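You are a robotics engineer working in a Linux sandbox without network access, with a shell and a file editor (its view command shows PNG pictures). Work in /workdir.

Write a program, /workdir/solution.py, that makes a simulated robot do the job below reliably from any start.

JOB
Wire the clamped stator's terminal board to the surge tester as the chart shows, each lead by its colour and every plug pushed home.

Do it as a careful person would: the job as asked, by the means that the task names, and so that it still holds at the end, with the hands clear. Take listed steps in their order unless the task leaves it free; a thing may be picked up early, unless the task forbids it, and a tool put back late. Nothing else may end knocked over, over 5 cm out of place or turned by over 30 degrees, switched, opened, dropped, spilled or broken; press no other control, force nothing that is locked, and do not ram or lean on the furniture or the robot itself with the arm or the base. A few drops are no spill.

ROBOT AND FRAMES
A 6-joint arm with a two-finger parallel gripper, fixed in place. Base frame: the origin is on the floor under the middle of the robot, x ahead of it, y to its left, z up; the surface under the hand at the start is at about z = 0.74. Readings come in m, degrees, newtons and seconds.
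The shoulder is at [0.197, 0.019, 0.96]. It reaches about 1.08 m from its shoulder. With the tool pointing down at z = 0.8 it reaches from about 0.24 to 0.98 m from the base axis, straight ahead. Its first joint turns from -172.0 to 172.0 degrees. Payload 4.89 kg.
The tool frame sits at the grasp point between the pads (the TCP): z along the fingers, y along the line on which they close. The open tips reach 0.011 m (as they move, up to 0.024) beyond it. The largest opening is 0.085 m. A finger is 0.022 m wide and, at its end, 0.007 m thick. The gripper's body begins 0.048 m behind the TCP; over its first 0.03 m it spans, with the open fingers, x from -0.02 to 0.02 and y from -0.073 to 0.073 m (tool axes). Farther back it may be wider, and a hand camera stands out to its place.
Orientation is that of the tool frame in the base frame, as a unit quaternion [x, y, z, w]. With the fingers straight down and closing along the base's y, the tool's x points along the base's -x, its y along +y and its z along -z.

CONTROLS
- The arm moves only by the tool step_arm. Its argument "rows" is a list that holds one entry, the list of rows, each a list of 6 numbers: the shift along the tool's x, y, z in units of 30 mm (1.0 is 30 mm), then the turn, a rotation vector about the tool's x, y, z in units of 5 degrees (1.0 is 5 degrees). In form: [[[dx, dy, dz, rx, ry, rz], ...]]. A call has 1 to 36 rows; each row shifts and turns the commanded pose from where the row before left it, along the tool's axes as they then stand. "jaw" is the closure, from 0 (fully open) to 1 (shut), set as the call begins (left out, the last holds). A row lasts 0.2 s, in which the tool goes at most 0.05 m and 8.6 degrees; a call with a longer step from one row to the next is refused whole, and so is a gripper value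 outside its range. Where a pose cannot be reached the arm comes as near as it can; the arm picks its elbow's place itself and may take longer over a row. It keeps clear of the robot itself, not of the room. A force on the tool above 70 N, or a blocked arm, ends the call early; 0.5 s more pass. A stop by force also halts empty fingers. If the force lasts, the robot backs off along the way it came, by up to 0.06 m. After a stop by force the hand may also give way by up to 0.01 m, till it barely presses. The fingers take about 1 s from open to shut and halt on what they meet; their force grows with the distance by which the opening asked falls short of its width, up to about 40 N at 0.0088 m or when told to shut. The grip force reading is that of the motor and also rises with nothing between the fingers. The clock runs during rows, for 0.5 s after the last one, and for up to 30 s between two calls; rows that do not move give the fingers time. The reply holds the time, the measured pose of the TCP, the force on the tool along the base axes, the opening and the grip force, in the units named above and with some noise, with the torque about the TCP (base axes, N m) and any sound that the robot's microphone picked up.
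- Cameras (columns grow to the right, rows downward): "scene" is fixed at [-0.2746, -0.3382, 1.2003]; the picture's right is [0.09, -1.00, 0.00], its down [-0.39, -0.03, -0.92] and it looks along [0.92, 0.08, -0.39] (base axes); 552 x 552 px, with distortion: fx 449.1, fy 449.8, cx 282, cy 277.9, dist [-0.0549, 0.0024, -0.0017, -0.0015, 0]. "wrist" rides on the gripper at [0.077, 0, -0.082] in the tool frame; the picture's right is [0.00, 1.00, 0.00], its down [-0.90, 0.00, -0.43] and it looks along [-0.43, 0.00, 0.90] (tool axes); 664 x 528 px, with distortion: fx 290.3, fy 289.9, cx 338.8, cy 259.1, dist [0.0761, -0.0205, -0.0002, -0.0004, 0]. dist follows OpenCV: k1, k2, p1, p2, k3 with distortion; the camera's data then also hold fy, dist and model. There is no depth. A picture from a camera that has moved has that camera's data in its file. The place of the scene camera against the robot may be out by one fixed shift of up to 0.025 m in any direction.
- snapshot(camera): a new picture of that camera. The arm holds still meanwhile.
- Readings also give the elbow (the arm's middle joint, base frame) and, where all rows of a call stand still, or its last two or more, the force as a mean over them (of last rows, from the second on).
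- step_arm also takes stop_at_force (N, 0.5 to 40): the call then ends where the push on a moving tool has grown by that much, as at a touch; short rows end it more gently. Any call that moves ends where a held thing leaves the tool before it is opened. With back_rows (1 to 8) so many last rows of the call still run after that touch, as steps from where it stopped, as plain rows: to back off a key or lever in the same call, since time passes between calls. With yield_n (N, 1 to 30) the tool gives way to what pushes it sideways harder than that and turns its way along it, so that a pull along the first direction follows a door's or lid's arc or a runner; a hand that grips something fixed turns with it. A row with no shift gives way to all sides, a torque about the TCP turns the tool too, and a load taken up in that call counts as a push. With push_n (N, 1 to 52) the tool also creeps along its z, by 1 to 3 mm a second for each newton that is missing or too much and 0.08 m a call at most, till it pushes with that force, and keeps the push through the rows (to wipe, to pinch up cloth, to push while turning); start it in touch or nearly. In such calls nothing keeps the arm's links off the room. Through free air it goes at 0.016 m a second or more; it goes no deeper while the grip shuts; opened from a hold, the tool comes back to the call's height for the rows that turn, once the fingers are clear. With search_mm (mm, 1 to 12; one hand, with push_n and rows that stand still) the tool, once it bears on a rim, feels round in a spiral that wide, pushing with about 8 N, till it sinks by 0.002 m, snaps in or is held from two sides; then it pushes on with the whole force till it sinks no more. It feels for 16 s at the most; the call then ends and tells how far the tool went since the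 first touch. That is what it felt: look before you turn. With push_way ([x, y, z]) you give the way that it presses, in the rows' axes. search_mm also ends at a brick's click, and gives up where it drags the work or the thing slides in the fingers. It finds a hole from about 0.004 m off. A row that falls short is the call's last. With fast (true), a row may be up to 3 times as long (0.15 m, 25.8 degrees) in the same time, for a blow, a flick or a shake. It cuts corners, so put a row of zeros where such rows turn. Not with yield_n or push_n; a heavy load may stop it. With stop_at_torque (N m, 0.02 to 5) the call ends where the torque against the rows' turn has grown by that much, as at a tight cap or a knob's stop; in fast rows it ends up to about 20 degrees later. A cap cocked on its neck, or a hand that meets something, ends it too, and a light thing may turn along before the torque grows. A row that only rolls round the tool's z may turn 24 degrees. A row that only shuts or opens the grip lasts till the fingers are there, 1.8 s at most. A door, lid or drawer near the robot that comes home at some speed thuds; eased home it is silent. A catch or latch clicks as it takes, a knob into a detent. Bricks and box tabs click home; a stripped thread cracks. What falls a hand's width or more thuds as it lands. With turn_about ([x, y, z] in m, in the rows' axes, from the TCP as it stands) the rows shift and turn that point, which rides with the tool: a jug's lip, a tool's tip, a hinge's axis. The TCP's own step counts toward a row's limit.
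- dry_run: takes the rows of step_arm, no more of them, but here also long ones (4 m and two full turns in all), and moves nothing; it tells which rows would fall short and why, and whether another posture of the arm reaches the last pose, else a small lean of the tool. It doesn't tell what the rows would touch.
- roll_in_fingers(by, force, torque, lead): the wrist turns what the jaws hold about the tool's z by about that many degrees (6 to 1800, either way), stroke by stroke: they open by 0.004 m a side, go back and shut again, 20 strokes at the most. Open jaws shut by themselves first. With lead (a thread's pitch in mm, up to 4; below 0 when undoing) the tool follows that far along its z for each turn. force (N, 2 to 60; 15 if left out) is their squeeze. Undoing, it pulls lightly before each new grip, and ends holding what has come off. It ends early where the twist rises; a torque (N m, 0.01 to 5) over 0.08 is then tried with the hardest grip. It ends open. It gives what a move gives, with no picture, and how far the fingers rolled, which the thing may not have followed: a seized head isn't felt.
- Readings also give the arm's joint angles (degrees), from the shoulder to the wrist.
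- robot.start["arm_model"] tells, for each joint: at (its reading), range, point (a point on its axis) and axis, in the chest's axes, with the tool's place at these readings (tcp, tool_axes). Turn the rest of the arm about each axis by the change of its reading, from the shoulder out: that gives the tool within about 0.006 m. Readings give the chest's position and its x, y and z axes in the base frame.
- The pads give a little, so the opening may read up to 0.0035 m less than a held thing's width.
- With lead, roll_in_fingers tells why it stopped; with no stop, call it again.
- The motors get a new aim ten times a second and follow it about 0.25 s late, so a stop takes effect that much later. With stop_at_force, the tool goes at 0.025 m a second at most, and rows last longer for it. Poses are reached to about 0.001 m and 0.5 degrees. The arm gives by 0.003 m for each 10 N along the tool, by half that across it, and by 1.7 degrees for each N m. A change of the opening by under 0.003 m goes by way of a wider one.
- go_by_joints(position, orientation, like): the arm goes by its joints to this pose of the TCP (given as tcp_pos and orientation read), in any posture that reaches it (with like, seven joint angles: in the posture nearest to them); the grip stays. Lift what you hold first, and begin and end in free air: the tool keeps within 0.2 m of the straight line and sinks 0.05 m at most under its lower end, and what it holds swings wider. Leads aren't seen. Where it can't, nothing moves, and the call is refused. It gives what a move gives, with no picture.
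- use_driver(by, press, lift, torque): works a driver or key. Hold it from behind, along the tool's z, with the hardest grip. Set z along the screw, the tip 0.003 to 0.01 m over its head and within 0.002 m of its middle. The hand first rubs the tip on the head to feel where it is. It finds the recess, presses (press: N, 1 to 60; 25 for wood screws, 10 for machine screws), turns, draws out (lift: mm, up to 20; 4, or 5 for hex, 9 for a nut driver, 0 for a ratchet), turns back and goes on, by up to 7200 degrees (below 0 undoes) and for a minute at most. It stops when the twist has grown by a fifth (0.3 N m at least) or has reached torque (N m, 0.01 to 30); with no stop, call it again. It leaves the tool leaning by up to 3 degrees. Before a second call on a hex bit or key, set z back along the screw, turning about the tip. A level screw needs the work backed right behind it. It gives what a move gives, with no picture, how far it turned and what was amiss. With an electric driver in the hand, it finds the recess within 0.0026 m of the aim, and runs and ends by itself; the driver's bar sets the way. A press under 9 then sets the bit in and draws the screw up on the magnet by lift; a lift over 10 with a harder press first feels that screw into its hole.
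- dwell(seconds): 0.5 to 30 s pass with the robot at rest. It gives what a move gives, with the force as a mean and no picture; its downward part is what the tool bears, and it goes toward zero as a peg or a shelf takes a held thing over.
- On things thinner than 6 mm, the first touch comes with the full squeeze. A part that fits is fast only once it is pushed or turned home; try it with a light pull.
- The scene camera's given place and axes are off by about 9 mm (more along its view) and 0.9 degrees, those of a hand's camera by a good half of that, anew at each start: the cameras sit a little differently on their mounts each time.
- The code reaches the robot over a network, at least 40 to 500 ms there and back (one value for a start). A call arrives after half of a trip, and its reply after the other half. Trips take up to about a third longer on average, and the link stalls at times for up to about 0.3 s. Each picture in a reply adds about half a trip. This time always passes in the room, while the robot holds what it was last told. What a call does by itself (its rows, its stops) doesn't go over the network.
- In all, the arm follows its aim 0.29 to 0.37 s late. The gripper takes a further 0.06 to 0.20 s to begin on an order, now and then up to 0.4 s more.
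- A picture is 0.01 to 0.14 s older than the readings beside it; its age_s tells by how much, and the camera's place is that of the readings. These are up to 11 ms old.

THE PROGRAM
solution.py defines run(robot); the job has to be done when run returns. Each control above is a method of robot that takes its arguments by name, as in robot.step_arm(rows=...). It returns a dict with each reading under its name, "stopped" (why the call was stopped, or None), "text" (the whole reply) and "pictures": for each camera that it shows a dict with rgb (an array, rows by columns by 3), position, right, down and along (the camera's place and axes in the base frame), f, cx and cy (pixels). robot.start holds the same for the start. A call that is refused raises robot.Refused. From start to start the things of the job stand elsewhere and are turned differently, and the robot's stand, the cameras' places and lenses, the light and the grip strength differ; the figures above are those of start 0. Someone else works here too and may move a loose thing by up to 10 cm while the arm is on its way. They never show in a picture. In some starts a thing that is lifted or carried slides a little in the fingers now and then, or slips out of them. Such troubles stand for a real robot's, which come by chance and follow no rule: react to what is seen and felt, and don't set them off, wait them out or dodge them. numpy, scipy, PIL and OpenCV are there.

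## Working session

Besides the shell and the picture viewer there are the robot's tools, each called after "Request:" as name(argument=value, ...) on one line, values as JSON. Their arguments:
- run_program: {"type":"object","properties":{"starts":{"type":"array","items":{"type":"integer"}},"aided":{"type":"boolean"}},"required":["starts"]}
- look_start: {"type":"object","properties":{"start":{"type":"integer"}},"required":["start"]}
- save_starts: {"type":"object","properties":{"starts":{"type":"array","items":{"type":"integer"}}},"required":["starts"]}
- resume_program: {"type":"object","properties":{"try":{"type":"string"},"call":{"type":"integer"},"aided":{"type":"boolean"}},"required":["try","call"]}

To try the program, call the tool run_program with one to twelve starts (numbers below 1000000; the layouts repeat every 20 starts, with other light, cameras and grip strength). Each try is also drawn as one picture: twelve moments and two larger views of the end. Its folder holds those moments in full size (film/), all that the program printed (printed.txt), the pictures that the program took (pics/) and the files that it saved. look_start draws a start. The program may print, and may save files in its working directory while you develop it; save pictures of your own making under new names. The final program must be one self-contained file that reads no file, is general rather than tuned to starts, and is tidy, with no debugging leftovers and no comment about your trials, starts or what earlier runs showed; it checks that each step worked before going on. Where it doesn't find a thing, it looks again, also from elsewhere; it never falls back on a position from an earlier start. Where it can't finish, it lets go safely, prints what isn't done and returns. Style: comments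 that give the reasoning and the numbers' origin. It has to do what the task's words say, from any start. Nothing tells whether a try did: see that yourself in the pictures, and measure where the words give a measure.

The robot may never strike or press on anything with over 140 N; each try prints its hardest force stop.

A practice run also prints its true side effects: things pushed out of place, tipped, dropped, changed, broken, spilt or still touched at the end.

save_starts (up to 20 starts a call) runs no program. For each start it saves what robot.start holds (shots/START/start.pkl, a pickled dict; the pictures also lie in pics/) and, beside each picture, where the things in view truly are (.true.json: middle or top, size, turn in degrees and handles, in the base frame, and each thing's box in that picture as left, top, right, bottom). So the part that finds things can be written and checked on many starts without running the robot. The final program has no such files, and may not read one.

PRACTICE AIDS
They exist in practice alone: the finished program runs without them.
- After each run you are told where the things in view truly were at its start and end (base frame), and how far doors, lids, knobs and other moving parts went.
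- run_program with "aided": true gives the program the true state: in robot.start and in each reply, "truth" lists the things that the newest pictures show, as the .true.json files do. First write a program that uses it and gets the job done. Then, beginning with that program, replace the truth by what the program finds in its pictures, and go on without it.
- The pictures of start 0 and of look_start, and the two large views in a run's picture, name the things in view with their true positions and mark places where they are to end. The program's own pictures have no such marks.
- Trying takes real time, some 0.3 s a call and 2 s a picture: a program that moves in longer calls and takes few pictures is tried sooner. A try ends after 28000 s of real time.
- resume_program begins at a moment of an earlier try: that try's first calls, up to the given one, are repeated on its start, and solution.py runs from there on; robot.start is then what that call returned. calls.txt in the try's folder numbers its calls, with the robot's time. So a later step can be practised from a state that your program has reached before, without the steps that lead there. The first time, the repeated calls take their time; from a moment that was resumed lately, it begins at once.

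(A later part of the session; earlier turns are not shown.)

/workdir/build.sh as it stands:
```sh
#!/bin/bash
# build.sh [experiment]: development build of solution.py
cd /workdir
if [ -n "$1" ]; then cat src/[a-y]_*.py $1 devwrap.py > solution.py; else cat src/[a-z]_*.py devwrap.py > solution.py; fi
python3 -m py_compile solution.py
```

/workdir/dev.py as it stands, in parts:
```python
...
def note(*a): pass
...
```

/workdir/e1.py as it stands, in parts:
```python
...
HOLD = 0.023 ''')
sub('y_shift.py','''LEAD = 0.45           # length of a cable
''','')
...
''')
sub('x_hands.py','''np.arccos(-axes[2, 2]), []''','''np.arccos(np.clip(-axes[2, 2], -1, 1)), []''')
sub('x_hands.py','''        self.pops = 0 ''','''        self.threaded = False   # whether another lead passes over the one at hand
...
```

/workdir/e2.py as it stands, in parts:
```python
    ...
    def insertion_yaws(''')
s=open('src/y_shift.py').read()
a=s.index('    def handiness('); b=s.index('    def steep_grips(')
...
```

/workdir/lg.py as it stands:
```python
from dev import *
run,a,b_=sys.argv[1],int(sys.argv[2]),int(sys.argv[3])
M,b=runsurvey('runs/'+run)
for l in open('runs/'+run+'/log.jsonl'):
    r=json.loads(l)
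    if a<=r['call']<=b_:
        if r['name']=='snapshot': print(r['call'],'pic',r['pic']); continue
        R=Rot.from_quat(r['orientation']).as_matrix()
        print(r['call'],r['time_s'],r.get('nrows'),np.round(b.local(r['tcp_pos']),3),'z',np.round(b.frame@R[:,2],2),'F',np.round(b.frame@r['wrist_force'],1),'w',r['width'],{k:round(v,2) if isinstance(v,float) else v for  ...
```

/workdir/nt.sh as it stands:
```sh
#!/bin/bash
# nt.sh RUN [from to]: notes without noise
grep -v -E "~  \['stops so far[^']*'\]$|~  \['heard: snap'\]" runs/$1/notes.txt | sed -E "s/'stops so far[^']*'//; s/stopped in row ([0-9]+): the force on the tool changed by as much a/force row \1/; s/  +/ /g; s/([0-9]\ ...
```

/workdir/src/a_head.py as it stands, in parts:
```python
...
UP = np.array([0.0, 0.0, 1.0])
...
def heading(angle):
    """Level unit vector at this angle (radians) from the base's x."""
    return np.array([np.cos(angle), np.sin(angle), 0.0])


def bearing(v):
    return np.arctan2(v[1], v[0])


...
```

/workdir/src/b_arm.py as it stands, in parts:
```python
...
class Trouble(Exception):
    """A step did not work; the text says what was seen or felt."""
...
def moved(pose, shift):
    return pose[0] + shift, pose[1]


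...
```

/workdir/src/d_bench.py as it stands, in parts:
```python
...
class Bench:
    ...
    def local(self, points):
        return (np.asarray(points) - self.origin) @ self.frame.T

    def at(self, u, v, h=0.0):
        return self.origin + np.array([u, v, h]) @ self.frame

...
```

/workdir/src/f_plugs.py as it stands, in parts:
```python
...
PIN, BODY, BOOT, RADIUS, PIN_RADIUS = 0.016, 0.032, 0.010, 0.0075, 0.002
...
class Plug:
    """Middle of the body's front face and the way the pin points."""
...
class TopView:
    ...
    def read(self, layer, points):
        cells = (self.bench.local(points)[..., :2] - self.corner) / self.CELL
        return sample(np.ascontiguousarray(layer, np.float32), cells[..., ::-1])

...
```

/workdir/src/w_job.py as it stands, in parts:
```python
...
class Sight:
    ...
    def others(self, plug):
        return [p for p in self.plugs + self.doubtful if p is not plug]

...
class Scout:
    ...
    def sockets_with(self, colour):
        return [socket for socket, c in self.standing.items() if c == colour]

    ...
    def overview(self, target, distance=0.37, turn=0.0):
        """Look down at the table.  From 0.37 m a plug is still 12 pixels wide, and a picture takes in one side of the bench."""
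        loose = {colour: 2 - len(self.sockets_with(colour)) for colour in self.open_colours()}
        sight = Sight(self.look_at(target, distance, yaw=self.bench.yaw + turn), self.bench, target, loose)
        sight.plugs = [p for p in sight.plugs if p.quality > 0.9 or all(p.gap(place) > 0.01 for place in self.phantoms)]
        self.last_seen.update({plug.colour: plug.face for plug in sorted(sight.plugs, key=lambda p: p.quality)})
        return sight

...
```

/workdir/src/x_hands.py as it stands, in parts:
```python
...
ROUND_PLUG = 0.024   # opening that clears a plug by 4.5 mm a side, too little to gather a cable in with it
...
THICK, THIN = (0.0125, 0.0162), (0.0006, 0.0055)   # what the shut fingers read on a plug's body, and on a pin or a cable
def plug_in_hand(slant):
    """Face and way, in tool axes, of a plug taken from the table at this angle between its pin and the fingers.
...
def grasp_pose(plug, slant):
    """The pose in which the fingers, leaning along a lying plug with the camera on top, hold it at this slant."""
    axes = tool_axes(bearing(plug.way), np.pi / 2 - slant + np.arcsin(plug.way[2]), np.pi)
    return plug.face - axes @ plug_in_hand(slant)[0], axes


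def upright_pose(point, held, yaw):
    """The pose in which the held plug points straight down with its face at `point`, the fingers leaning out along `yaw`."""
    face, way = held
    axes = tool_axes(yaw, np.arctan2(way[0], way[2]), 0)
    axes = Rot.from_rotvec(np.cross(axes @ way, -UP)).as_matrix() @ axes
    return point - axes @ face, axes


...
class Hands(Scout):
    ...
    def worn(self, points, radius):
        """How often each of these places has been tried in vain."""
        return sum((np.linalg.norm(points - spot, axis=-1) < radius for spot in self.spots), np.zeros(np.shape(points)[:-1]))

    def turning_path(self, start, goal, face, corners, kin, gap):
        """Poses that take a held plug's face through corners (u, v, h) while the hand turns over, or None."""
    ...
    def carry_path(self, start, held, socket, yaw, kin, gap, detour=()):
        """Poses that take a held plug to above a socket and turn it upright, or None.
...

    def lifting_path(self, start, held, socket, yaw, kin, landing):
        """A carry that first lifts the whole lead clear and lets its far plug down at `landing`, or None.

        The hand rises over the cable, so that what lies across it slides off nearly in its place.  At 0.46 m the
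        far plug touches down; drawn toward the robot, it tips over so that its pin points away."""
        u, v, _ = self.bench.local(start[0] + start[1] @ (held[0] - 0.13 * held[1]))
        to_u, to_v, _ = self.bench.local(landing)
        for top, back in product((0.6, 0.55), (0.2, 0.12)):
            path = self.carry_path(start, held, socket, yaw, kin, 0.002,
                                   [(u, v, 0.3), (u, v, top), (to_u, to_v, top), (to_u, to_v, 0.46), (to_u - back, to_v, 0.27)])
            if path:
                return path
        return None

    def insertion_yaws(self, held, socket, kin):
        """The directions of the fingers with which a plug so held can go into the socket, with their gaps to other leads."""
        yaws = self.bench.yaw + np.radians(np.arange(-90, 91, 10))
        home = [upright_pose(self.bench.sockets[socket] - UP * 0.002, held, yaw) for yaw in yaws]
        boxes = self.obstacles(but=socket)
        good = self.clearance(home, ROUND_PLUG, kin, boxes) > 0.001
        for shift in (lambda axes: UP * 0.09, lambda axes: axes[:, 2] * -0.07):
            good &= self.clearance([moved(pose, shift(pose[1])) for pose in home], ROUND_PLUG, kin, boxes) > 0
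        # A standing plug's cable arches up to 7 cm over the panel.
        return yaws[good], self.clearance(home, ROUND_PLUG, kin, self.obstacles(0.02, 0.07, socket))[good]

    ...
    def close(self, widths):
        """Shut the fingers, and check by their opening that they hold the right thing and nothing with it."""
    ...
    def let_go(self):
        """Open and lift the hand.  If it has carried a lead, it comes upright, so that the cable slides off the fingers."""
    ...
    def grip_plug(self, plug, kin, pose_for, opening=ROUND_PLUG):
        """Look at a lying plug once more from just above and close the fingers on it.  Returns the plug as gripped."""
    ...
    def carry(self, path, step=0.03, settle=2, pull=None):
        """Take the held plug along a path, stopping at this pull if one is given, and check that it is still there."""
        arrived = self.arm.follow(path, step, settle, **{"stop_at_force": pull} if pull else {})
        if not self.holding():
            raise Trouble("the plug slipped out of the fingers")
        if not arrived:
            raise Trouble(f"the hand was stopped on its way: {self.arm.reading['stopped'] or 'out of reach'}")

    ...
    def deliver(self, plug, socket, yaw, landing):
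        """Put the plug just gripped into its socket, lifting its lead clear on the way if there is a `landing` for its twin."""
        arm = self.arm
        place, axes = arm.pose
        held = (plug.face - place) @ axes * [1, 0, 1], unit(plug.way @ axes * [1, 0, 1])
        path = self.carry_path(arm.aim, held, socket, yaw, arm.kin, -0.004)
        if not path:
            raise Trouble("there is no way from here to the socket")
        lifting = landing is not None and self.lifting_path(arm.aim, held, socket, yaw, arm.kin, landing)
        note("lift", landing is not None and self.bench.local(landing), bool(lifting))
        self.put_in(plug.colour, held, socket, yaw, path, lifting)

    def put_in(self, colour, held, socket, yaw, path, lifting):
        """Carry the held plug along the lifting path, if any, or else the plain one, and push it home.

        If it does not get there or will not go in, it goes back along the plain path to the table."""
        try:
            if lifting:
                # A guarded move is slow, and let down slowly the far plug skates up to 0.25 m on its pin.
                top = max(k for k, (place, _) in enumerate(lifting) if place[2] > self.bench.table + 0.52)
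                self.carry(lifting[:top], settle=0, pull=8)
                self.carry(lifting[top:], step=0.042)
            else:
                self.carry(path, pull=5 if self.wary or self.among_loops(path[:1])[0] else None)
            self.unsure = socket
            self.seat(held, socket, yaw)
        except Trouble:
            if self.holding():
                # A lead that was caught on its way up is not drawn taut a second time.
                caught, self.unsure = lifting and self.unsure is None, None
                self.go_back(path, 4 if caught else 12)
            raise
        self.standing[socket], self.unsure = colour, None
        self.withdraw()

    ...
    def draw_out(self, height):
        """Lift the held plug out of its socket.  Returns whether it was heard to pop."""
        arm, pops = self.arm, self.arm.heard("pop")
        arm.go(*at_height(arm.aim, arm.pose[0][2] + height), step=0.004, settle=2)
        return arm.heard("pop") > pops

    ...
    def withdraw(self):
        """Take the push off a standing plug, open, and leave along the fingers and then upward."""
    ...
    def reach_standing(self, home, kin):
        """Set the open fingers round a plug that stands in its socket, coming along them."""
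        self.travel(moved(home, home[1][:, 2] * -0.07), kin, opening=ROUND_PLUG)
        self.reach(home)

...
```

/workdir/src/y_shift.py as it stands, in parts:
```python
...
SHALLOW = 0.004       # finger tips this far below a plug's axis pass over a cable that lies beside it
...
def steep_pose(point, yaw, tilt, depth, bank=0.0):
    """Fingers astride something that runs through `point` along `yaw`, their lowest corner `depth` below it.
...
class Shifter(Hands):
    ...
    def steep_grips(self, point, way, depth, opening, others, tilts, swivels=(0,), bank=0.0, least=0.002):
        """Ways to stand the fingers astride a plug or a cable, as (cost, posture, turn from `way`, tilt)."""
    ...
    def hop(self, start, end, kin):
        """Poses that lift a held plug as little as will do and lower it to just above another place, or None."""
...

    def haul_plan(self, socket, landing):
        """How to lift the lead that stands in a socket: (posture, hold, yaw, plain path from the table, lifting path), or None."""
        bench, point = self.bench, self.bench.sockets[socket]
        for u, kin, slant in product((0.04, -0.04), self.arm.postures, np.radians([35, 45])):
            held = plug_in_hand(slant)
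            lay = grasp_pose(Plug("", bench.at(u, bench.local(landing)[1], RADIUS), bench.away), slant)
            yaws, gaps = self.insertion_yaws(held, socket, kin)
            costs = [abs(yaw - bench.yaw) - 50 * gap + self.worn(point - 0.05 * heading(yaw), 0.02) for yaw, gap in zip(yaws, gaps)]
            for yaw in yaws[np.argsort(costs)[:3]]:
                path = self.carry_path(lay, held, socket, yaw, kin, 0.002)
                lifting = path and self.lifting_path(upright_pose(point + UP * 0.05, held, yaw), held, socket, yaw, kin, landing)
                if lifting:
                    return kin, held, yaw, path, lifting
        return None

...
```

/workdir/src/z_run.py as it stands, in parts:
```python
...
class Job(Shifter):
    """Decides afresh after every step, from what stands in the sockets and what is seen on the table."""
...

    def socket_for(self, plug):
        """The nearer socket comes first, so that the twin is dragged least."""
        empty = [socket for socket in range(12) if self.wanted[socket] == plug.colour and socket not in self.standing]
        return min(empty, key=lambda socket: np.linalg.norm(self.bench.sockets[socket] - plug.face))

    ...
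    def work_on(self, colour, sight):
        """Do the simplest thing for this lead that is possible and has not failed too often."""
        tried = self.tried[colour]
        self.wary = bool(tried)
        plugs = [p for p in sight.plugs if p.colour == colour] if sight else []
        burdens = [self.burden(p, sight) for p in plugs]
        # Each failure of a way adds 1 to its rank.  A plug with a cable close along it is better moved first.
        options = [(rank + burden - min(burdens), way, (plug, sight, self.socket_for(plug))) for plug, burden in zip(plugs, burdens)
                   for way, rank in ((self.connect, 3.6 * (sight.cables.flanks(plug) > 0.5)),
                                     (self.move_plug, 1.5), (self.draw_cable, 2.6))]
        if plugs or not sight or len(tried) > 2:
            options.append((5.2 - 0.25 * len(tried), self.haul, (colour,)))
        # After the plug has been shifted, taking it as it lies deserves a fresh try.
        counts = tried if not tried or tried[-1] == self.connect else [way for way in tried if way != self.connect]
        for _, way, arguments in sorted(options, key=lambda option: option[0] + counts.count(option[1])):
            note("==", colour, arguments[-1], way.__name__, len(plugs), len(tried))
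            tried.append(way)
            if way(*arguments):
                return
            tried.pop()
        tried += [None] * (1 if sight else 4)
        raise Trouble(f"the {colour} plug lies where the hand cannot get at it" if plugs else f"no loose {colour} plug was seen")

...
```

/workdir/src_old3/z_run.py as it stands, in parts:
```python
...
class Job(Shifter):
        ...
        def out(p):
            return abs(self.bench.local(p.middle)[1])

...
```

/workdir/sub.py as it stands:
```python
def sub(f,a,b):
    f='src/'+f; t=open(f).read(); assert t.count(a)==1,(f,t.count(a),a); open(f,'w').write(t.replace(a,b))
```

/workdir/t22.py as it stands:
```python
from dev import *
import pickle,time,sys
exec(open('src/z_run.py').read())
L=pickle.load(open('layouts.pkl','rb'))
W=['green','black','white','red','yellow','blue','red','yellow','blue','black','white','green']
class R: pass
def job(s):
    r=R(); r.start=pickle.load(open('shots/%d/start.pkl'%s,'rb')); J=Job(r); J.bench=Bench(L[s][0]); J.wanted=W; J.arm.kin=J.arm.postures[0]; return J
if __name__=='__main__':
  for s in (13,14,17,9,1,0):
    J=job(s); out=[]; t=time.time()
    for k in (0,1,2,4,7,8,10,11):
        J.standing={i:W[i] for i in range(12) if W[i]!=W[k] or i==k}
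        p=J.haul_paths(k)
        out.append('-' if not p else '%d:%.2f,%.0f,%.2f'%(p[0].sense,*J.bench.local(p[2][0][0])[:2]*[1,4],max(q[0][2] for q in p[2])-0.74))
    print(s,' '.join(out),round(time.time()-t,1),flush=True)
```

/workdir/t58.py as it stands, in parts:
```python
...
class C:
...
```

```bash
cd /workdir && python3 - <<'E'
from sub import sub
t=open('src/x_hands.py').read()
a=t.index('    def lifting_path('); b=t.index('    def insertion_yaws(')
t=t[:a]+'''    def lifting_paths(self, start, held, socket, yaw, kin, landing):
        """The way up and the way down of a carry that lifts the whole lead clear and lets its far plug down at `landing`, or None.

        The hand rises over the cable, so that what lies across it slides off nearly in its place.  At 0.46 m the
        far plug touches down; drawn toward the robot, it tips over so that its pin points away."""
        u, v, _ = self.bench.local(start[0] + start[1] @ (held[0] - 0.13 * held[1]))
        to_u, to_v, _ = self.bench.local(landing)
        for top, back in product((0.6, 0.55), (0.2, 0.12)):
            path = self.carry_path(start, held, socket, yaw, kin, 0.002,
                                   [(u, v, 0.3), (u, v, top), (to_u, to_v, top), (to_u, to_v, 0.46), (to_u - back, to_v, 0.27)])
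            if path:
                k = max(k for k, (place, _) in enumerate(path) if place[2] > self.bench.table + 0.52)
                return path[:k], path[k:]
        return None

'''+t[b:]
open('src/x_hands.py','w').write(t)
sub('x_hands.py','self.lifting_path(arm.aim','self.lifting_paths(arm.aim')
sub('x_hands.py','''                top = max(k for k, (place, _) in enumerate(lifting) if place[2] > self.bench.table + 0.52)
                self.carry(lifting[:top], settle=0, pull=8)
                self.carry(lifting[top:], step=0.042)
''','''                self.carry(lifting[0], settle=0, pull=8)
                self.carry(lifting[1], step=0.042)
''')
sub('x_hands.py','along the lifting path, if any, or else the plain one','along the lifting paths, if any, or else the plain one')
sub('y_shift.py','''plain path from the table, lifting path), or None."""
        bench, point = self.bench, self.bench.sockets[socket]
''','''plain path from the table, lifting paths), or None."""
        bench, point = self.bench, self.bench.sockets[socket]
        corners = [(*bench.local(place)[:2], h) for place, h in ((point, 0.22), (point, 0.6), (landing, 0.6))]
''')
sub('y_shift.py','''                lifting = path and self.lifting_path(upright_pose(point + UP * 0.05, held, yaw), held, socket, yaw, kin, landing)
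                if lifting:
                    return kin, held, yaw, path, lifting
''','''                lifting = path and self.lifting_paths(lay, held, socket, yaw, kin, landing)
                up = lifting and self.turning_path(upright_pose(point + UP * 0.05, held, yaw), lifting[1][0], held[0], corners, kin, 0.002)
                if up:
                    return kin, held, yaw, path, (up, lifting[1])
''')
sub('y_shift.py','np.radians([35, 45])):\n            held = plug_in_hand(slant)\n            lay','np.radians([32, 45])):\n            held = plug_in_hand(slant)\n            lay')
E
time timeout 500 python3 t58.py
```

```text
 0 [0.09 0.33] h1.0 -1 -1 -1 -1 -1 -1 [ 0.09 -0.33] h1.0 -1 -1 -1 -1 -1 -1 13
 1 [0.09 0.3 ] h1.0 -1 -1 -1 -1 -1 -1 [ 0.09 -0.33] h1.0 -1 -1 -1 -1 -1 -1 9
 2 [0.09 0.33] h1.0 -1 -1 -1 -1 -1 -1 [ 0.09 -0.33] h1.0 -1 -1 -1 -1 -1 -1 19
 3 [0.09 0.33] h1.0 -1 -1 -1 -1 -1 -1 [ 0.09 -0.33] h1.0 -1 -1 -1 -1 -1 -1 32
 4 [0.09 0.3 ] h1.0 -1 -1 -1 -1 -1 -1 [ 0.09 -0.33] h1.0 -1 -1 -1 -1 -1 -1 15
 5 [0.09 0.33] h1.0 -1 -1 -1 -1 -1 -1 [ 0.09 -0.33] h1.0 -1 -1 -1 -1 -1 -1 33
 6 [0.09 0.33] h1.0 -1 -1 -1 -1 -1 -1 [ 0.09 -0.33] h1.0 -1 -1 -1 -1 -1 -1 16
 7 [0.09 0.33] h1.0 -1 -1 -1 -1 -1 -1 [ 0.12 -0.33] h1.0 -1 -1 -1 -1 -1 -1 31
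 8 [0.09 0.3 ] h1.0 -1 -1 -1 -1 -1 -1 [ 0.09 -0.33] h1.0 -1 -1 -1 -1 -1 -1 20
 9 [0.09 0.33] h1.0 -1 -1 -1 -1 -1 -1 [ 0.12 -0.3 ] h1.0 -1 -- -1 -1 -1 -1 9
10 [0.09 0.33] h1.0 -1 -1 -1 -1 -1 -1 [ 0.15 -0.33] h1.0 -- -1 -1 -1 -1 -1 12
11 [0.09 0.33] h1.0 -1 -1 -1 -1 -1 -1 [ 0.09 -0.33] h1.0 -1 -1 -1 -1 -1 -1 16
12 [0.09 0.33] h1.0 -1 -1 -1 -1 -1 -1 [ 0.09 -0.33] h1.0 -1 -1 -1 -1 -1 -1 12
13 [0.09 0.33] h1.0 -1 -1 -1 -1 -1 -1 [ 0.18 -0.39] h1.0 -- -- -1 -- -- -1 9
14 [0.09 0.3 ] h1.0 -1 -1 -1 -1 -1 -1 [ 0.18 -0.39] h1.0 -- -- -- -- -- -- 11
15 [0.09 0.3 ] h1.0 -1 -1 -1 -1 -1 -1 [ 0.09 -0.33] h1.0 -1 -1 -1 -1 -1 -1 8
16 [0.09 0.33] h1.0 -1 -1 -1 -1 -1 -1 [ 0.09 -0.33] h1.0 -1 -1 -1 -1 -1 -1 7
17 [0.09 0.33] h1.0 -1 -1 -1 -1 -1 -1 [ 0.18 -0.33] h0.0 -- -- -- -- -- -- 9
18 [0.09 0.33] h1.0 -1 -1 -1 -1 -1 -1 [ 0.15 -0.33] h1.0 -1 -- -1 -1 -1 -1 5
19 [0.09 0.3 ] h1.0 -1 -1 -1 -1 -1 -1 [ 0.09 -0.33] h1.0 -1 -1 -1 -1 -1 -1 8
real	2m31.566s
user	4m4.674s
sys	0m41.486s
```

```bash
cd /workdir && python3 - <<'E'
from sub import sub
t=open('src/y_shift.py').read()
a=t.index('    def haul_plan(')
t=t[:a]+'''    def haul_plan(self, source, target, landing):
        """How to lift a lead by the plug that stands in one socket and put this into another, or the same.

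        Returns (posture, pose at the source, hold, yaw at the target, plain path from the table, lifting paths), or None."""
        bench, point = self.bench, self.bench.sockets[source]
        corners = [(*bench.local(place)[:2], h) for place, h in ((point, 0.22), (point, 0.6), (landing, 0.6))]
        for u, kin, slant in product((0.04, -0.04), self.arm.postures, np.radians([32, 45])):
            held = plug_in_hand(slant)
            lay = grasp_pose(Plug("", bench.at(u, bench.local(landing)[1], RADIUS), bench.away), slant)
            for yaw in self.freest_yaws(held, target, kin)[:2]:
                path = self.carry_path(lay, held, target, yaw, kin, 0.002)
                lifting = path and self.lifting_paths(lay, held, target, yaw, kin, landing)
                for home in [upright_pose(point, held, y) for y in self.freest_yaws(held, source, kin)[:4]] if lifting else ():
                    up = self.turning_path(moved(home, UP * 0.05), lifting[1][0], held[0], corners, kin, 0.002)
                    if up:
                        return kin, home, held, yaw, path, (up, lifting[1])
        return None

    def freest_yaws(self, held, socket, kin):
        """The directions of the fingers at a socket, first those that are square to the bench, off other leads and not yet tried."""
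        yaws, gaps = self.insertion_yaws(held, socket, kin)
        tried = [self.worn(self.bench.sockets[socket] - 0.05 * heading(yaw), 0.005) for yaw in yaws]
        return yaws[np.argsort(np.abs(yaws - self.bench.yaw) - 50 * gaps + tried)]

    def haul(self, colour, empty):
        """Pull out a lead's standing plug, lift the lead clear and put the plug in again.  Returns whether there was a way to.

        That brings the far plug back from wherever it is, onto the table beside the socket that the near one goes into:
        its own, or else the lead's `empty` one.  The near plug is not laid down meanwhile, as a lift may kink its cable."""
        bench, source = self.bench, self.sockets_with(colour)[0]
        for target in (source, empty):
            beside = bench.at(0.1, 0.33 * np.sign(bench.local(bench.sockets[target])[1]))
            landing = self.landing(colour, self.overview(beside), beside)
            plan = self.haul_plan(source, target, landing)
            if plan:
                break
        else:
            return False
        kin, home, held, yaw, path, lifting = plan
        note("haul", colour, source, target, kin.sense, bench.local(landing), np.degrees(bearing(home[1][:, 2]) - bench.yaw), np.degrees(yaw - bench.yaw))
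        self.spots += [landing, bench.sockets[source] - 0.05 * heading(bearing(home[1][:, 2]))]
        self.reach_standing(home, kin)
        self.close(THICK)
        if not self.draw_out(0.03):
            self.withdraw()
            raise Trouble("the standing plug did not come out")
        del self.standing[source]
        self.last_seen[colour] = landing
        self.put_in(colour, held, target, yaw, path, lifting)
        return True
'''
open('src/y_shift.py','w').write(t)
sub('z_run.py','''    def socket_for(self, plug):
        """The nearer socket comes first, so that the twin is dragged least."""
        empty = [socket for socket in range(12) if self.wanted[socket] == plug.colour and socket not in self.standing]
        return min(empty, key''','''    def empty_sockets(self, colour):
        return [socket for socket in range(12) if self.wanted[socket] == colour and socket not in self.standing]

    def socket_for(self, plug):
        """The nearer socket comes first, so that the twin is dragged least."""
        return min(self.empty_sockets(plug.colour), key''')
sub('z_run.py','''        if plugs or not sight or len(tried) > 2:
            options.append((5.2 - 0.25 * len(tried), self.haul, (colour,)))''','''        if self.sockets_with(colour) and (plugs or not sight or len(tried) > 2):
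            options.append((5.2 - 0.25 * len(tried), self.haul, (colour, self.empty_sockets(colour)[0])))''')
E
cat > t58.py <<'E'
from t22 import *
from multiprocessing import Pool
class C:
    def clutter(s,p,r,but=None): return np.zeros(len(p))
class S: plugs=[];doubtful=[];cables=C()
def one(s):
    J=job(s); out=[]; t=time.time(); b=J.bench
    for k in range(6,12):
        J.standing={i:W[i] for i in range(12) if W[i]!=W[k] or i==k}
        for tg in (k,W.index(W[k])):
            side=np.sign(b.local(b.sockets[tg])[1]); l=J.landing('red',S,b.at(0.1,0.33*side))
            p=J.haul_plan(k,tg,l)
            if p: break
        out.append('--' if not p else '%d:%+d'%(tg,p[0].sense))
    return '%2d '%s+' '.join(out)+' %.0f'%(time.time()-t)
for r in Pool(2).imap(one,(9,10,13,14,17,18)): print(r,flush=True)
E
time timeout 500 python3 t58.py
```

```text
 9 6:-1 4:-1 8:-1 1:-1 10:-1 11:-1 7
10 3:-1 7:-1 8:-1 9:-1 10:-1 11:-1 6
13 3:-1 4:-1 8:-1 1:-1 2:-1 11:-1 5
14 3:-1 4:-1 5:-1 1:-1 2:-1 0:-1 13
17 3:-1 4:-1 5:-1 1:-1 2:+1 0:-1 15
18 6:-1 4:-1 8:-1 9:-1 10:-1 11:-1 5
real	0m26.935s
user	0m45.679s
sys	0m4.526s
```

```bash
cd /workdir && cat > exp16_tail.py <<'E'

_work=Job.work_on
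_done=set()
def throw(self,plug,sight):
    b=self.bench; mate=b.local(b.sockets[self.sockets_with(plug.colour)[0]])
    for _,kin,turn,tilt in self.steep_grips(plug.middle,plug.way,SHALLOW,ROUND_PLUG,sight.others(plug),(-15,0,15,30)):
        pose_for=lambda p: steep_pose(p.middle,bearing(p.way)+turn,tilt,SHALLOW)
        for dv,dy in product((0.1,0.16,0.04,-0.05),(0,0.7,-0.7)):
            laid=Plug(plug.colour,b.at(-0.245,mate[1]+dv*np.sign(mate[1]),0.02),heading(bearing(plug.way)+dy))
            path=self.hop(pose_for(plug),pose_for(laid),kin)
            if path:
                self.grip_plug(plug,kin,pose_for); self.carry(path); self.let_go(); note('INJECT thrown',plug.colour); return True
def work_on(self,colour,sight):
    n=len(self.standing)//2
    if self.sockets_with(colour) and colour not in _done and n in (0,2,4,5) and sight:
        _done.add(colour)
        P=[p for p in sight.plugs if p.colour==colour]
        if n!=4 and P and throw(self,P[0],sight): return
        note('INJECT haul',colour); sight=None
    _work(self,colour,sight)
Job.work_on=work_on
E
cat src/z_run.py exp16_tail.py > exp16.py && ./build.sh exp16.py
```

```text
(no output)
```

Request:
run_program(starts=[122,133,130], aided=true)

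```text
start 122: the program ran to its end; ended at 1813 s after 614 calls; force stops 0; side effects: none; picture: runs/029_start122/film.png
truly, at the start (base frame, m): red test lead middle [0.492, 0.569, 0.743]; red plug middle [0.632, 0.577, 0.747], turned -94.0 degrees; red plug middle [0.629, 0.539, 0.747], turned -94.0 degrees; yellow test lead middle [0.515, -0.028, 0.745]; yellow plug middle [0.648, 0.022, 0.747], turned -71.0 degrees; yellow plug middle [0.651, -0.016, 0.747], turned -88.0 degrees; blue test lead middle [0.599, 0.474, 0.743]; blue plug middle [0.734, 0.51, 0.747], turned -83.0 degrees; blue plug middle [0.739, 0.472, 0.747], turned -83.0 degrees; black test lead middle [0.67, -0.182, 0.743]; black plug middle [0.796, -0.12, 0.747], turned -71.0 degrees; black plug middle [0.808, -0.156, 0.747], turned -71.0 degrees; white test lead middle [0.589, 0.621, 0.743]; white plug middle [0.724, 0.6, 0.747], turned -100.0 degrees; white plug middle [0.718, 0.562, 0.747], turned -100.0 degrees; green test lead middle [0.56, -0.008, 0.744]
truly, at the end (base frame, m): red test lead middle [0.65, 0.321, 0.837]; red plug middle [0.616, 0.181, 0.793], turned -132.0 degrees; red plug middle [0.564, 0.367, 0.793], turned 132.0 degrees; yellow test lead middle [0.534, 0.2, 0.811]; yellow plug middle [0.616, 0.137, 0.793], turned 45.0 degrees; yellow plug middle [0.564, 0.323, 0.793], turned 50.0 degrees; blue test lead middle [0.661, 0.226, 0.831]; blue plug middle [0.616, 0.093, 0.793], turned 155.0 degrees; blue plug middle [0.564, 0.279, 0.793], turned 146.0 degrees; black test lead middle [0.647, 0.204, 0.839]; black plug middle [0.564, 0.181, 0.793], turned 46.0 degrees; black plug middle [0.616, 0.323, 0.793], turned -27.0 degrees;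 white test lead middle [0.551, 0.251, 0.803]; white plug middle [0.564, 0.137, 0.793], turned 173.0 degrees; white plug middle [0.616, 0.279, 0.793], turned 91.0 degrees; green test lead middle [0.531, 0.236, 0.831]
Trying again: the plug slipped out of the fingers
Trying again: the plug has slid in the fingers

start 133: the program ran to its end; ended at 1974 s after 601 calls; force stops 0; side effects: none; picture: runs/029_start133/film.png
truly, at the start (base frame, m): red test lead middle [0.404, 0.484, 0.743]; red plug middle [0.539, 0.522, 0.747], turned -82.0 degrees; red plug middle [0.544, 0.484, 0.747], turned -82.0 degrees; yellow test lead middle [0.357, -0.012, 0.743]; yellow plug middle [0.495, -0.033, 0.747], turned -107.0 degrees; yellow plug middle [0.484, -0.07, 0.747], turned -107.0 degrees; blue test lead middle [0.467, 0.384, 0.743]; blue plug middle [0.599, 0.424, 0.747], turned -75.0 degrees; blue plug middle [0.608, 0.387, 0.747], turned -75.0 degrees; black test lead middle [0.323, -0.286, 0.743]; black plug middle [0.456, -0.242, 0.747], turned -80.0 degrees; black plug middle [0.463, -0.279, 0.747], turned -80.0 degrees; white test lead middle [0.446, 0.574, 0.743]; white plug middle [0.585, 0.595, 0.747], turned -89.0 degrees; white plug middle [0.585, 0.556, 0.747], turned -89.0 degrees; green test lead middle [0.453, -0.09, 0.743]
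truly, at the end (base frame, m): red test lead middle [0.497, 0.273, 0.832]; red plug middle [0.466, 0.131, 0.793], turned -111.0 degrees; red plug middle [0.414, 0.317, 0.793], turned 140.0 degrees; yellow test lead middle [0.408, 0.168, 0.811]; yellow plug middle [0.466, 0.087, 0.793], turned 104.0 degrees; yellow plug middle [0.414, 0.273, 0.793], turned 45.0 degrees; blue test lead middle [0.395, 0.136, 0.795]; blue plug middle [0.414, 0.229, 0.793], turned 145.0 degrees; blue plug middle [0.466, 0.043, 0.793], turned -8.0 degrees; black test lead middle [0.384, 0.198, 0.812]; black plug middle [0.466, 0.273, 0.793], turned -156.0 degrees; black plug middle [0.414, 0.131, 0.793], turned 46.0 degrees; white test lead middle [0.386, 0.196, 0.788]; white plug middle [0.414, 0.087, 0.793], turned 151.0 degrees; white plug middle [0.466, 0.229, 0.793], turned 162.0 degrees; green test lead middle [0.409, 0.185, 0.814]
Trying again: the fingers closed to 3.5 mm, not on what they were meant for alone
Trying again: the plug slipped out of the fingers

start 130: the program ran to its end; ended at 2025 s after 625 calls; force stops 0; side effects: none; picture: runs/029_start130/film.png
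truly, at the start (base frame, m): red test lead middle [0.81, -0.014, 0.743]; red plug middle [0.927, -0.068, 0.747], turned -102.0 degrees; red plug middle [0.918, -0.105, 0.747], turned -102.0 degrees; yellow test lead middle [0.311, -0.316, 0.743]; yellow plug middle [0.44, -0.371, 0.747], turned -121.0 degrees; yellow plug middle [0.42, -0.404, 0.747], turned -121.0 degrees; blue test lead middle [0.603, 0.104, 0.743]; blue plug middle [0.723, 0.032, 0.747], turned -129.0 degrees; blue plug middle [0.699, 0.002, 0.747], turned -129.0 degrees; black test lead middle [0.249, -0.548, 0.743]; black plug middle [0.389, -0.565, 0.747], turned -105.0 degrees; black plug middle [0.379, -0.602, 0.747], turned -105.0 degrees; white test lead middle [0.871, 0.127, 0.743]; white plug middle [0.974, 0.031, 0.747], turned -140.0 degrees; white plug middle [0.945, 0.007, 0.747], turned -140.0 degrees; green test lead middle [0.335, -0.405, 0.743]
truly, at the end (base frame, m): red test lead middle [0.644, -0.131, 0.837]; red plug middle [0.528, -0.202, 0.793], turned -100.0 degrees; red plug middle [0.623, -0.033, 0.793], turned 95.0 degrees; yellow test lead middle [0.595, -0.208, 0.842]; yellow plug middle [0.497, -0.233, 0.793], turned 31.0 degrees; yellow plug middle [0.592, -0.064, 0.793], turned 0.0 degrees; blue test lead middle [0.476, -0.144, 0.792]; blue plug middle [0.561, -0.096, 0.793], turned 95.0 degrees; blue plug middle [0.466, -0.264, 0.793], turned -42.0 degrees; black test lead middle [0.372, -0.101, 0.717]; black plug middle [0.483, -0.196, 0.805], turned -67.0 degrees; black plug middle [0.34, -0.069, 0.497], turned 128.0 degrees; white test lead middle [0.516, -0.115, 0.801]; white plug middle [0.461, -0.196, 0.793], turned 120.0 degrees; white plug middle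 [0.597, -0.132, 0.793], turned 109.0 degrees; green test lead middle [0.54, -0.14, 0.834]
Trying again: the plug slipped out of the fingers
Trying again: no loose black plug was seen
Trying again: no loose black plug was seen
Trying again: no loose black plug was seen
Trying again: no loose black plug was seen
Not done: socket 2 of the terminal board lacks its black plug
Not done: socket 4 of the tester lacks its black plug
```

```bash
cd /workdir; for s in runs/029_*; do echo == $s; ./nt.sh ${s#runs/} 18 | grep -E " (==|INJECT|haul|trouble|doubted|end|rake|hooked)|pop|limit" | uniq | cut -c1-140; done
```

```text
== runs/029_start122
[18 p8 t42.5] == blue 5 connect 2 0
[45 p13 t109.9] trouble the plug slipped out of the fingers
[50 p14 t120.8] == blue 8 connect 1 0
[72 p18 t198.5] == red 3 connect 2 0
[93 p22 t250.9] == red 6 connect 1 0
[115 p26 t326.2] == white 2 connect 2 0
[146 p31 t408.1] INJECT thrown white
[167 p40 t482.3] == white 10 haul 0 0
[169 p41 t486.6] haul white 2 2 -1 [0.09 0.33 0.007] 80.0 0.0
[178 p41 t523.5] ~ ['heard: pop']
[205 p49 t615.5] doubted [] []
[209 p51 t625.2] == white 10 connect 1 1
[209 p51 t625.2] == white 10 move_plug 1 1
[239 p57 t721.9] == black 9 connect 2 0
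[261 p62 t778.0] == black 1 connect 1 0
[261 p62 t778.0] == black 1 move_plug 1 0
[294 p69 t874.2] == yellow 7 connect 2 0
[306 p72 t951.6] trouble the plug has slid in the fingers
[314 p74 t976.4] == yellow 7 connect 2 1
[336 p78 t1047.9] INJECT haul yellow
[336 p78 t1047.9] == yellow 4 haul 0 0
[338 p79 t1051.3] haul yellow 7 7 -1 [ 0.09 -0.36 0.007] -10.0 -10.0
[344 p79 t1076.6] ~ ['heard: pop']
[370 p87 t1168.4] doubted [] []
[374 p89 t1176.0] == yellow 4 connect 1 1
[374 p89 t1176.0] == yellow 4 move_plug 1 1
[404 p95 t1271.3] == green 11 connect 2 0
[404 p95 t1271.3] == green 11 move_plug 2 0
[418 p98 t1300.3] == green 11 connect 2 1
[418 p98 t1300.3] == green 11 move_plug 2 1
[432 p101 t1328.2] == green 11 connect 2 2
[432 p101 t1328.2] == green 11 draw_cable 2 2
[448 p104 t1363.1] == green 11 connect 2 3
[448 p104 t1363.1] == green 11 move_plug 2 3
[462 p107 t1395.3] == green 11 connect 2 4
[462 p107 t1395.3] == green 11 draw_cable 2 4
[476 p110 t1422.3] == green 11 connect 2 5
[476 p110 t1422.3] == green 11 move_plug 2 5
[490 p113 t1457.2] == green 11 connect 2 6
[519 p118 t1541.1] INJECT thrown green
[538 p127 t1583.4] == green 0 haul 0 0
[540 p128 t1587.0] haul green 11 11 -1 [ 0.09 -0.33 0.007] 30.0 30.0
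[546 p128 t1606.4] ~ ['heard: pop']
[575 p136 t1702.8] doubted [] []
[579 p138 t1709.7] == green 0 connect 1 1
[613 p147 t1809.6] doubted [] []
[614 p147 t1812.6] end
== runs/029_start130
[20 p9 t52.9] == blue 5 connect 2 0
[50 p14 t165.1] INJECT thrown blue
[70 p24 t225.0] == blue 8 haul 0 0
[72 p25 t229.9] haul blue 5 5 -1 [0.09 0.36 0.007] 0.0 0.0
[78 p25 t253.0] ~ ['heard: pop']
[110 p33 t374.1] doubted [] []
[114 p35 t383.6] == blue 8 connect 1 1
[138 p40 t470.8] == red 3 connect 2 0
[160 p44 t547.1] == red 6 connect 1 0
[182 p48 t630.3] == white 2 connect 2 0
[216 p53 t734.3] INJECT thrown white
[237 p62 t811.2] == white 10 haul 0 0
[239 p63 t817.5] haul white 2 2 -1 [0.09 0.33 0.007] 0.0 0.0
[247 p63 t853.0] ~ ['heard: pop']
[278 p71 t968.3] doubted [] []
[282 p73 t976.6] == white 10 connect 1 1
[304 p77 t1057.2] == yellow 7 connect 2 0
[328 p82 t1124.4] == yellow 4 connect 1 0
[328 p82 t1124.4] == yellow 4 move_plug 1 0
[356 p87 t1204.1] == green 11 connect 2 0
[379 p92 t1267.8] INJECT haul green
[379 p92 t1267.8] == green 0 haul 0 0
[381 p93 t1272.7] haul green 11 11 -1 [ 0.15 -0.33 0.007] 40.0 40.0
[387 p93 t1296.1] ~ ['heard: pop']
[417 p101 t1409.9] doubted [] []
[421 p103 t1419.2] == green 0 connect 1 1
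[444 p107 t1507.9] == black 9 connect 2 0
[473 p112 t1589.4] INJECT thrown black
[498 p124 t1660.2] == black 1 haul 0 0
[500 p125 t1665.4] haul black 9 9 -1 [ 0.15 -0.33 0.007] -10.0 -10.0
[506 p125 t1690.2] ~ ['heard: pop']
[507 p125 t1693.1] trouble the plug slipped out of the fingers
[526 p131 t1742.6] doubted [] []
[544 p140 t1794.4] trouble no loose black plug was seen
[565 p150 t1855.7] trouble no loose black plug was seen
[588 p161 t1922.5] trouble no loose black plug was seen
[607 p170 t1976.5] trouble no loose black plug was seen
[624 p176 t2021.0] doubted [] []
[625 p176 t2024.6] end
== runs/029_start133
[20 p9 t55.5] == blue 5 connect 2 0
[50 p14 t172.3] INJECT thrown blue
[70 p23 t231.6] == blue 8 haul 0 0
[72 p24 t237.2] haul blue 5 5 -1 [0.09 0.27 0.007] 0.0 0.0
[78 p24 t259.4] ~ ['heard: pop']
[107 p32 t360.3] doubted [] []
[111 p34 t369.5] == blue 8 connect 1 1
[133 p38 t454.6] == red 3 connect 2 0
[154 p42 t510.8] == red 6 connect 1 0
[176 p46 t591.3] == white 2 connect 2 0
[205 p51 t671.6] INJECT thrown white
[224 p60 t731.6] == white 10 haul 0 0
[226 p61 t738.5] haul white 2 2 -1 [0.09 0.33 0.007] 0.0 0.0
[232 p61 t761.2] ~ ['heard: pop']
[259 p69 t861.6] doubted [] []
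[263 p71 t871.1] == white 10 connect 1 1
[263 p71 t871.1] == white 10 move_plug 1 1
[293 p77 t975.8] == yellow 7 connect 2 0
[293 p77 t975.8] == yellow 7 move_plug 2 0
[323 p83 t1062.9] == yellow 4 connect 1 0
[323 p83 t1062.9] == yellow 4 move_plug 1 0
[337 p85 t1105.2] trouble the fingers closed to 3.5 mm, not on what they were meant for alone
[343 p87 t1117.9] == yellow 4 connect 1 1
[365 p91 t1198.9] == green 11 connect 2 0
[388 p96 t1272.6] INJECT haul green
[388 p96 t1272.6] == green 0 haul 0 0
[390 p97 t1277.9] haul green 11 11 -1 [ 0.18 -0.36 0.007] 40.0 40.0
[396 p97 t1300.5] ~ ['heard: pop']
[423 p105 t1403.2] doubted [] []
[427 p107 t1413.4] == green 0 connect 1 1
[427 p107 t1413.4] == green 0 move_plug 1 1
[457 p113 t1521.1] == black 9 connect 2 0
[463 p114 t1537.5] trouble the plug slipped out of the fingers
[469 p116 t1549.4] == black 9 connect 2 1
[469 p116 t1549.4] == black 9 move_plug 2 1
[504 p122 t1656.5] INJECT thrown black
[529 p134 t1728.3] == black 1 haul 0 0
[533 p136 t1741.9] haul black 9 1 -1 [0.09 0.33 0.007] -30.0 0.0
[539 p136 t1763.3] ~ ['heard: pop']
[565 p144 t1866.3] doubted [] []
[567 p145 t1870.5] == black 9 connect 1 0
[600 p154 t1969.8] doubted [] []
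[601 p154 t1973.3] end
```

```bash
cd /workdir && ls && wc -l src/*.py && cat final.sh && python3 lg.py 029_start130 495 512
```

```text
__pycache__
bare.py
build.sh
checks.pkl
dev.py
devwrap.py
draws.pkl
e1.py
e2.py
e3.py
e4.py
e5.py
e6.py
exp0.py
exp1.py
exp10.py
exp11.py
exp12.py
exp13.py
exp14.py
exp15.py
exp15_tail.py
exp16.py
exp16_tail.py
exp2.py
exp3.py
exp4.py
exp5.py
exp6.py
exp7.py
exp8.py
exp9.py
final.sh
final_024.py
fl.pkl
held.pkl
holds.pkl
layouts.pkl
lg.py
lib.py
lint.py
mkres.py
mont.py
nt.sh
o1.txt
o2.txt
pics
pm.py
pm2.py
runs
seq.py
shots
solution.py
src
src_old1
src_old2
src_old3
src_old4
src_old5
src_old6
src_old7
src_old8
src_old9
src_tmp
stand.pkl
stand2.pkl
start0
sub.py
sv.sh
t1.py
t10.py
t11.py
t12.py
t13.py
t14.py
t15.py
t16.py
t17.py
t18.py
t19.py
t2.py
t20.py
t21.py
t22.py
t23.py
t24.py
t25.py
t26.py
t27.py
t28.py
t29.py
t3.py
t30.py
t31.py
t32.py
t33.py
t34.py
t35.py
t36.py
t37.py
t38.py
t39.py
t4.py
t40.py
t41.py
t42.py
t43.py
t44.py
t45.py
t46.py
t47.py
t48.py
t49.py
t5.py
t50.py
t51.py
t52.py
t53.py
t54.py
t55.py
t56.py
t57.py
t58.py
t59.py
t6.py
t7.py
t8.py
t9.py
tl.py
twins.pkl
v
ways.sh
    90 src/a_head.py
   223 src/b_arm.py
   126 src/c_sockets.py
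    54 src/d_bench.py
    71 src/e_chart.py
   302 src/f_plugs.py
   300 src/w_job.py
   506 src/x_hands.py
   255 src/y_shift.py
   162 src/z_run.py
  2089 total
#!/bin/bash
# final.sh: the program as handed in
cd /workdir
cat src/[a-z]_*.py | grep -v -E '^\s*note\(' > solution.py
python3 - <<'PY'
import re
t=open('solution.py').read()
t=re.sub(r'([^\n])\n\n(# -----)',r'\1\n\n\n\2',t)
t=re.sub(r'(# -----[^\n]*\n)\n+(class |def )',r'\1\n\2',t)
open('solution.py','w').write(t)
PY
python3 -m py_compile solution.py && grep -c "note(" solution.py; wc solution.py
495 1655.6 8 [-0.12  -0.451  0.207] z [ 0.08  0.01 -1.  ] F [-0.1 -0.4 -0.4] w 0.0852 {'jaw': 0.0}  
496 pic 123
497 1660.2 10 [-0.167 -0.227  0.183] z [ 0.31  0.36 -0.88] F [-0.4 -0.   0.3] w 0.0852 {'jaw': 0.0}  
498 pic 124
499 1665.4 10 [-0.021 -0.33   0.249] z [ 0.47 -0.   -0.88] F [-0.3  0.1 -0.2] w 0.0852 {'jaw': 0.0}  
500 pic 125
501 1674.3 27 [-0.092 -0.039  0.182] z [ 0.69 -0.12 -0.71] F [-0.4  0.1  0. ] w 0.0239 {'jaw': 0.72}  
502 1678.2 4 [-0.092 -0.039  0.121] z [ 0.69 -0.12 -0.71] F [-0.7  0.1  0.1] w 0.0239 {'stop_at_force': 5, 'jaw': 0.72}  
503 1682.0 6 [-0.053 -0.044  0.083] z [ 0.7  -0.12 -0.71] F [-1.5 -0.4  0.1] w 0.0239 {'stop_at_force': 7}  
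504 1684.6 7 [-0.044 -0.046  0.073] z [ 0.7  -0.13 -0.7 ] F [-3.2 -1.9  2.6] w 0.0239 {'stop_at_force': 7}  
505 1686.9 1 [-0.044 -0.047  0.074] z [ 0.7  -0.12 -0.7 ] F [-3.5 -6.4  4.8] w 0.0156 {'jaw': 1.0}  
506 1690.2 11 [-0.043 -0.046  0.101] z [ 0.7  -0.12 -0.7 ] F [-0.5 -0.8 -1. ] w 0.0032 {}  pop
507 1693.1 34 [-0.042 -0.047  0.139] z [ 0.69 -0.12 -0.72] F [-0.4 -3.3 -4.3] w 0.0032 {'stop_at_force': 8} stopped in row 2: the force on the tool  
508 1695.4 1 [-0.043 -0.046  0.139] z [ 0.68 -0.13 -0.72] F [0.4 0.  0. ] w 0.0239 {'jaw': 0.72}  
509 1698.1 7 [-0.031 -0.046  0.174] z [ 0.11 -0.02 -0.99] F [0.3 0.  0.4] w 0.0239 {'stop_at_force': 5}  
510 1699.9 4 [-0.032 -0.046  0.224] z [ 0.11 -0.02 -0.99] F [ 0.9  0.1 -0.1] w 0.0239 {}  
511 1706.0 24 [-0.108  0.022  0.186] z [ 0.56  0.38 -0.74] F [ 0.9 -0.2  0.4] w 0.0852 {'jaw': 0.0}  
512 pic 126
```

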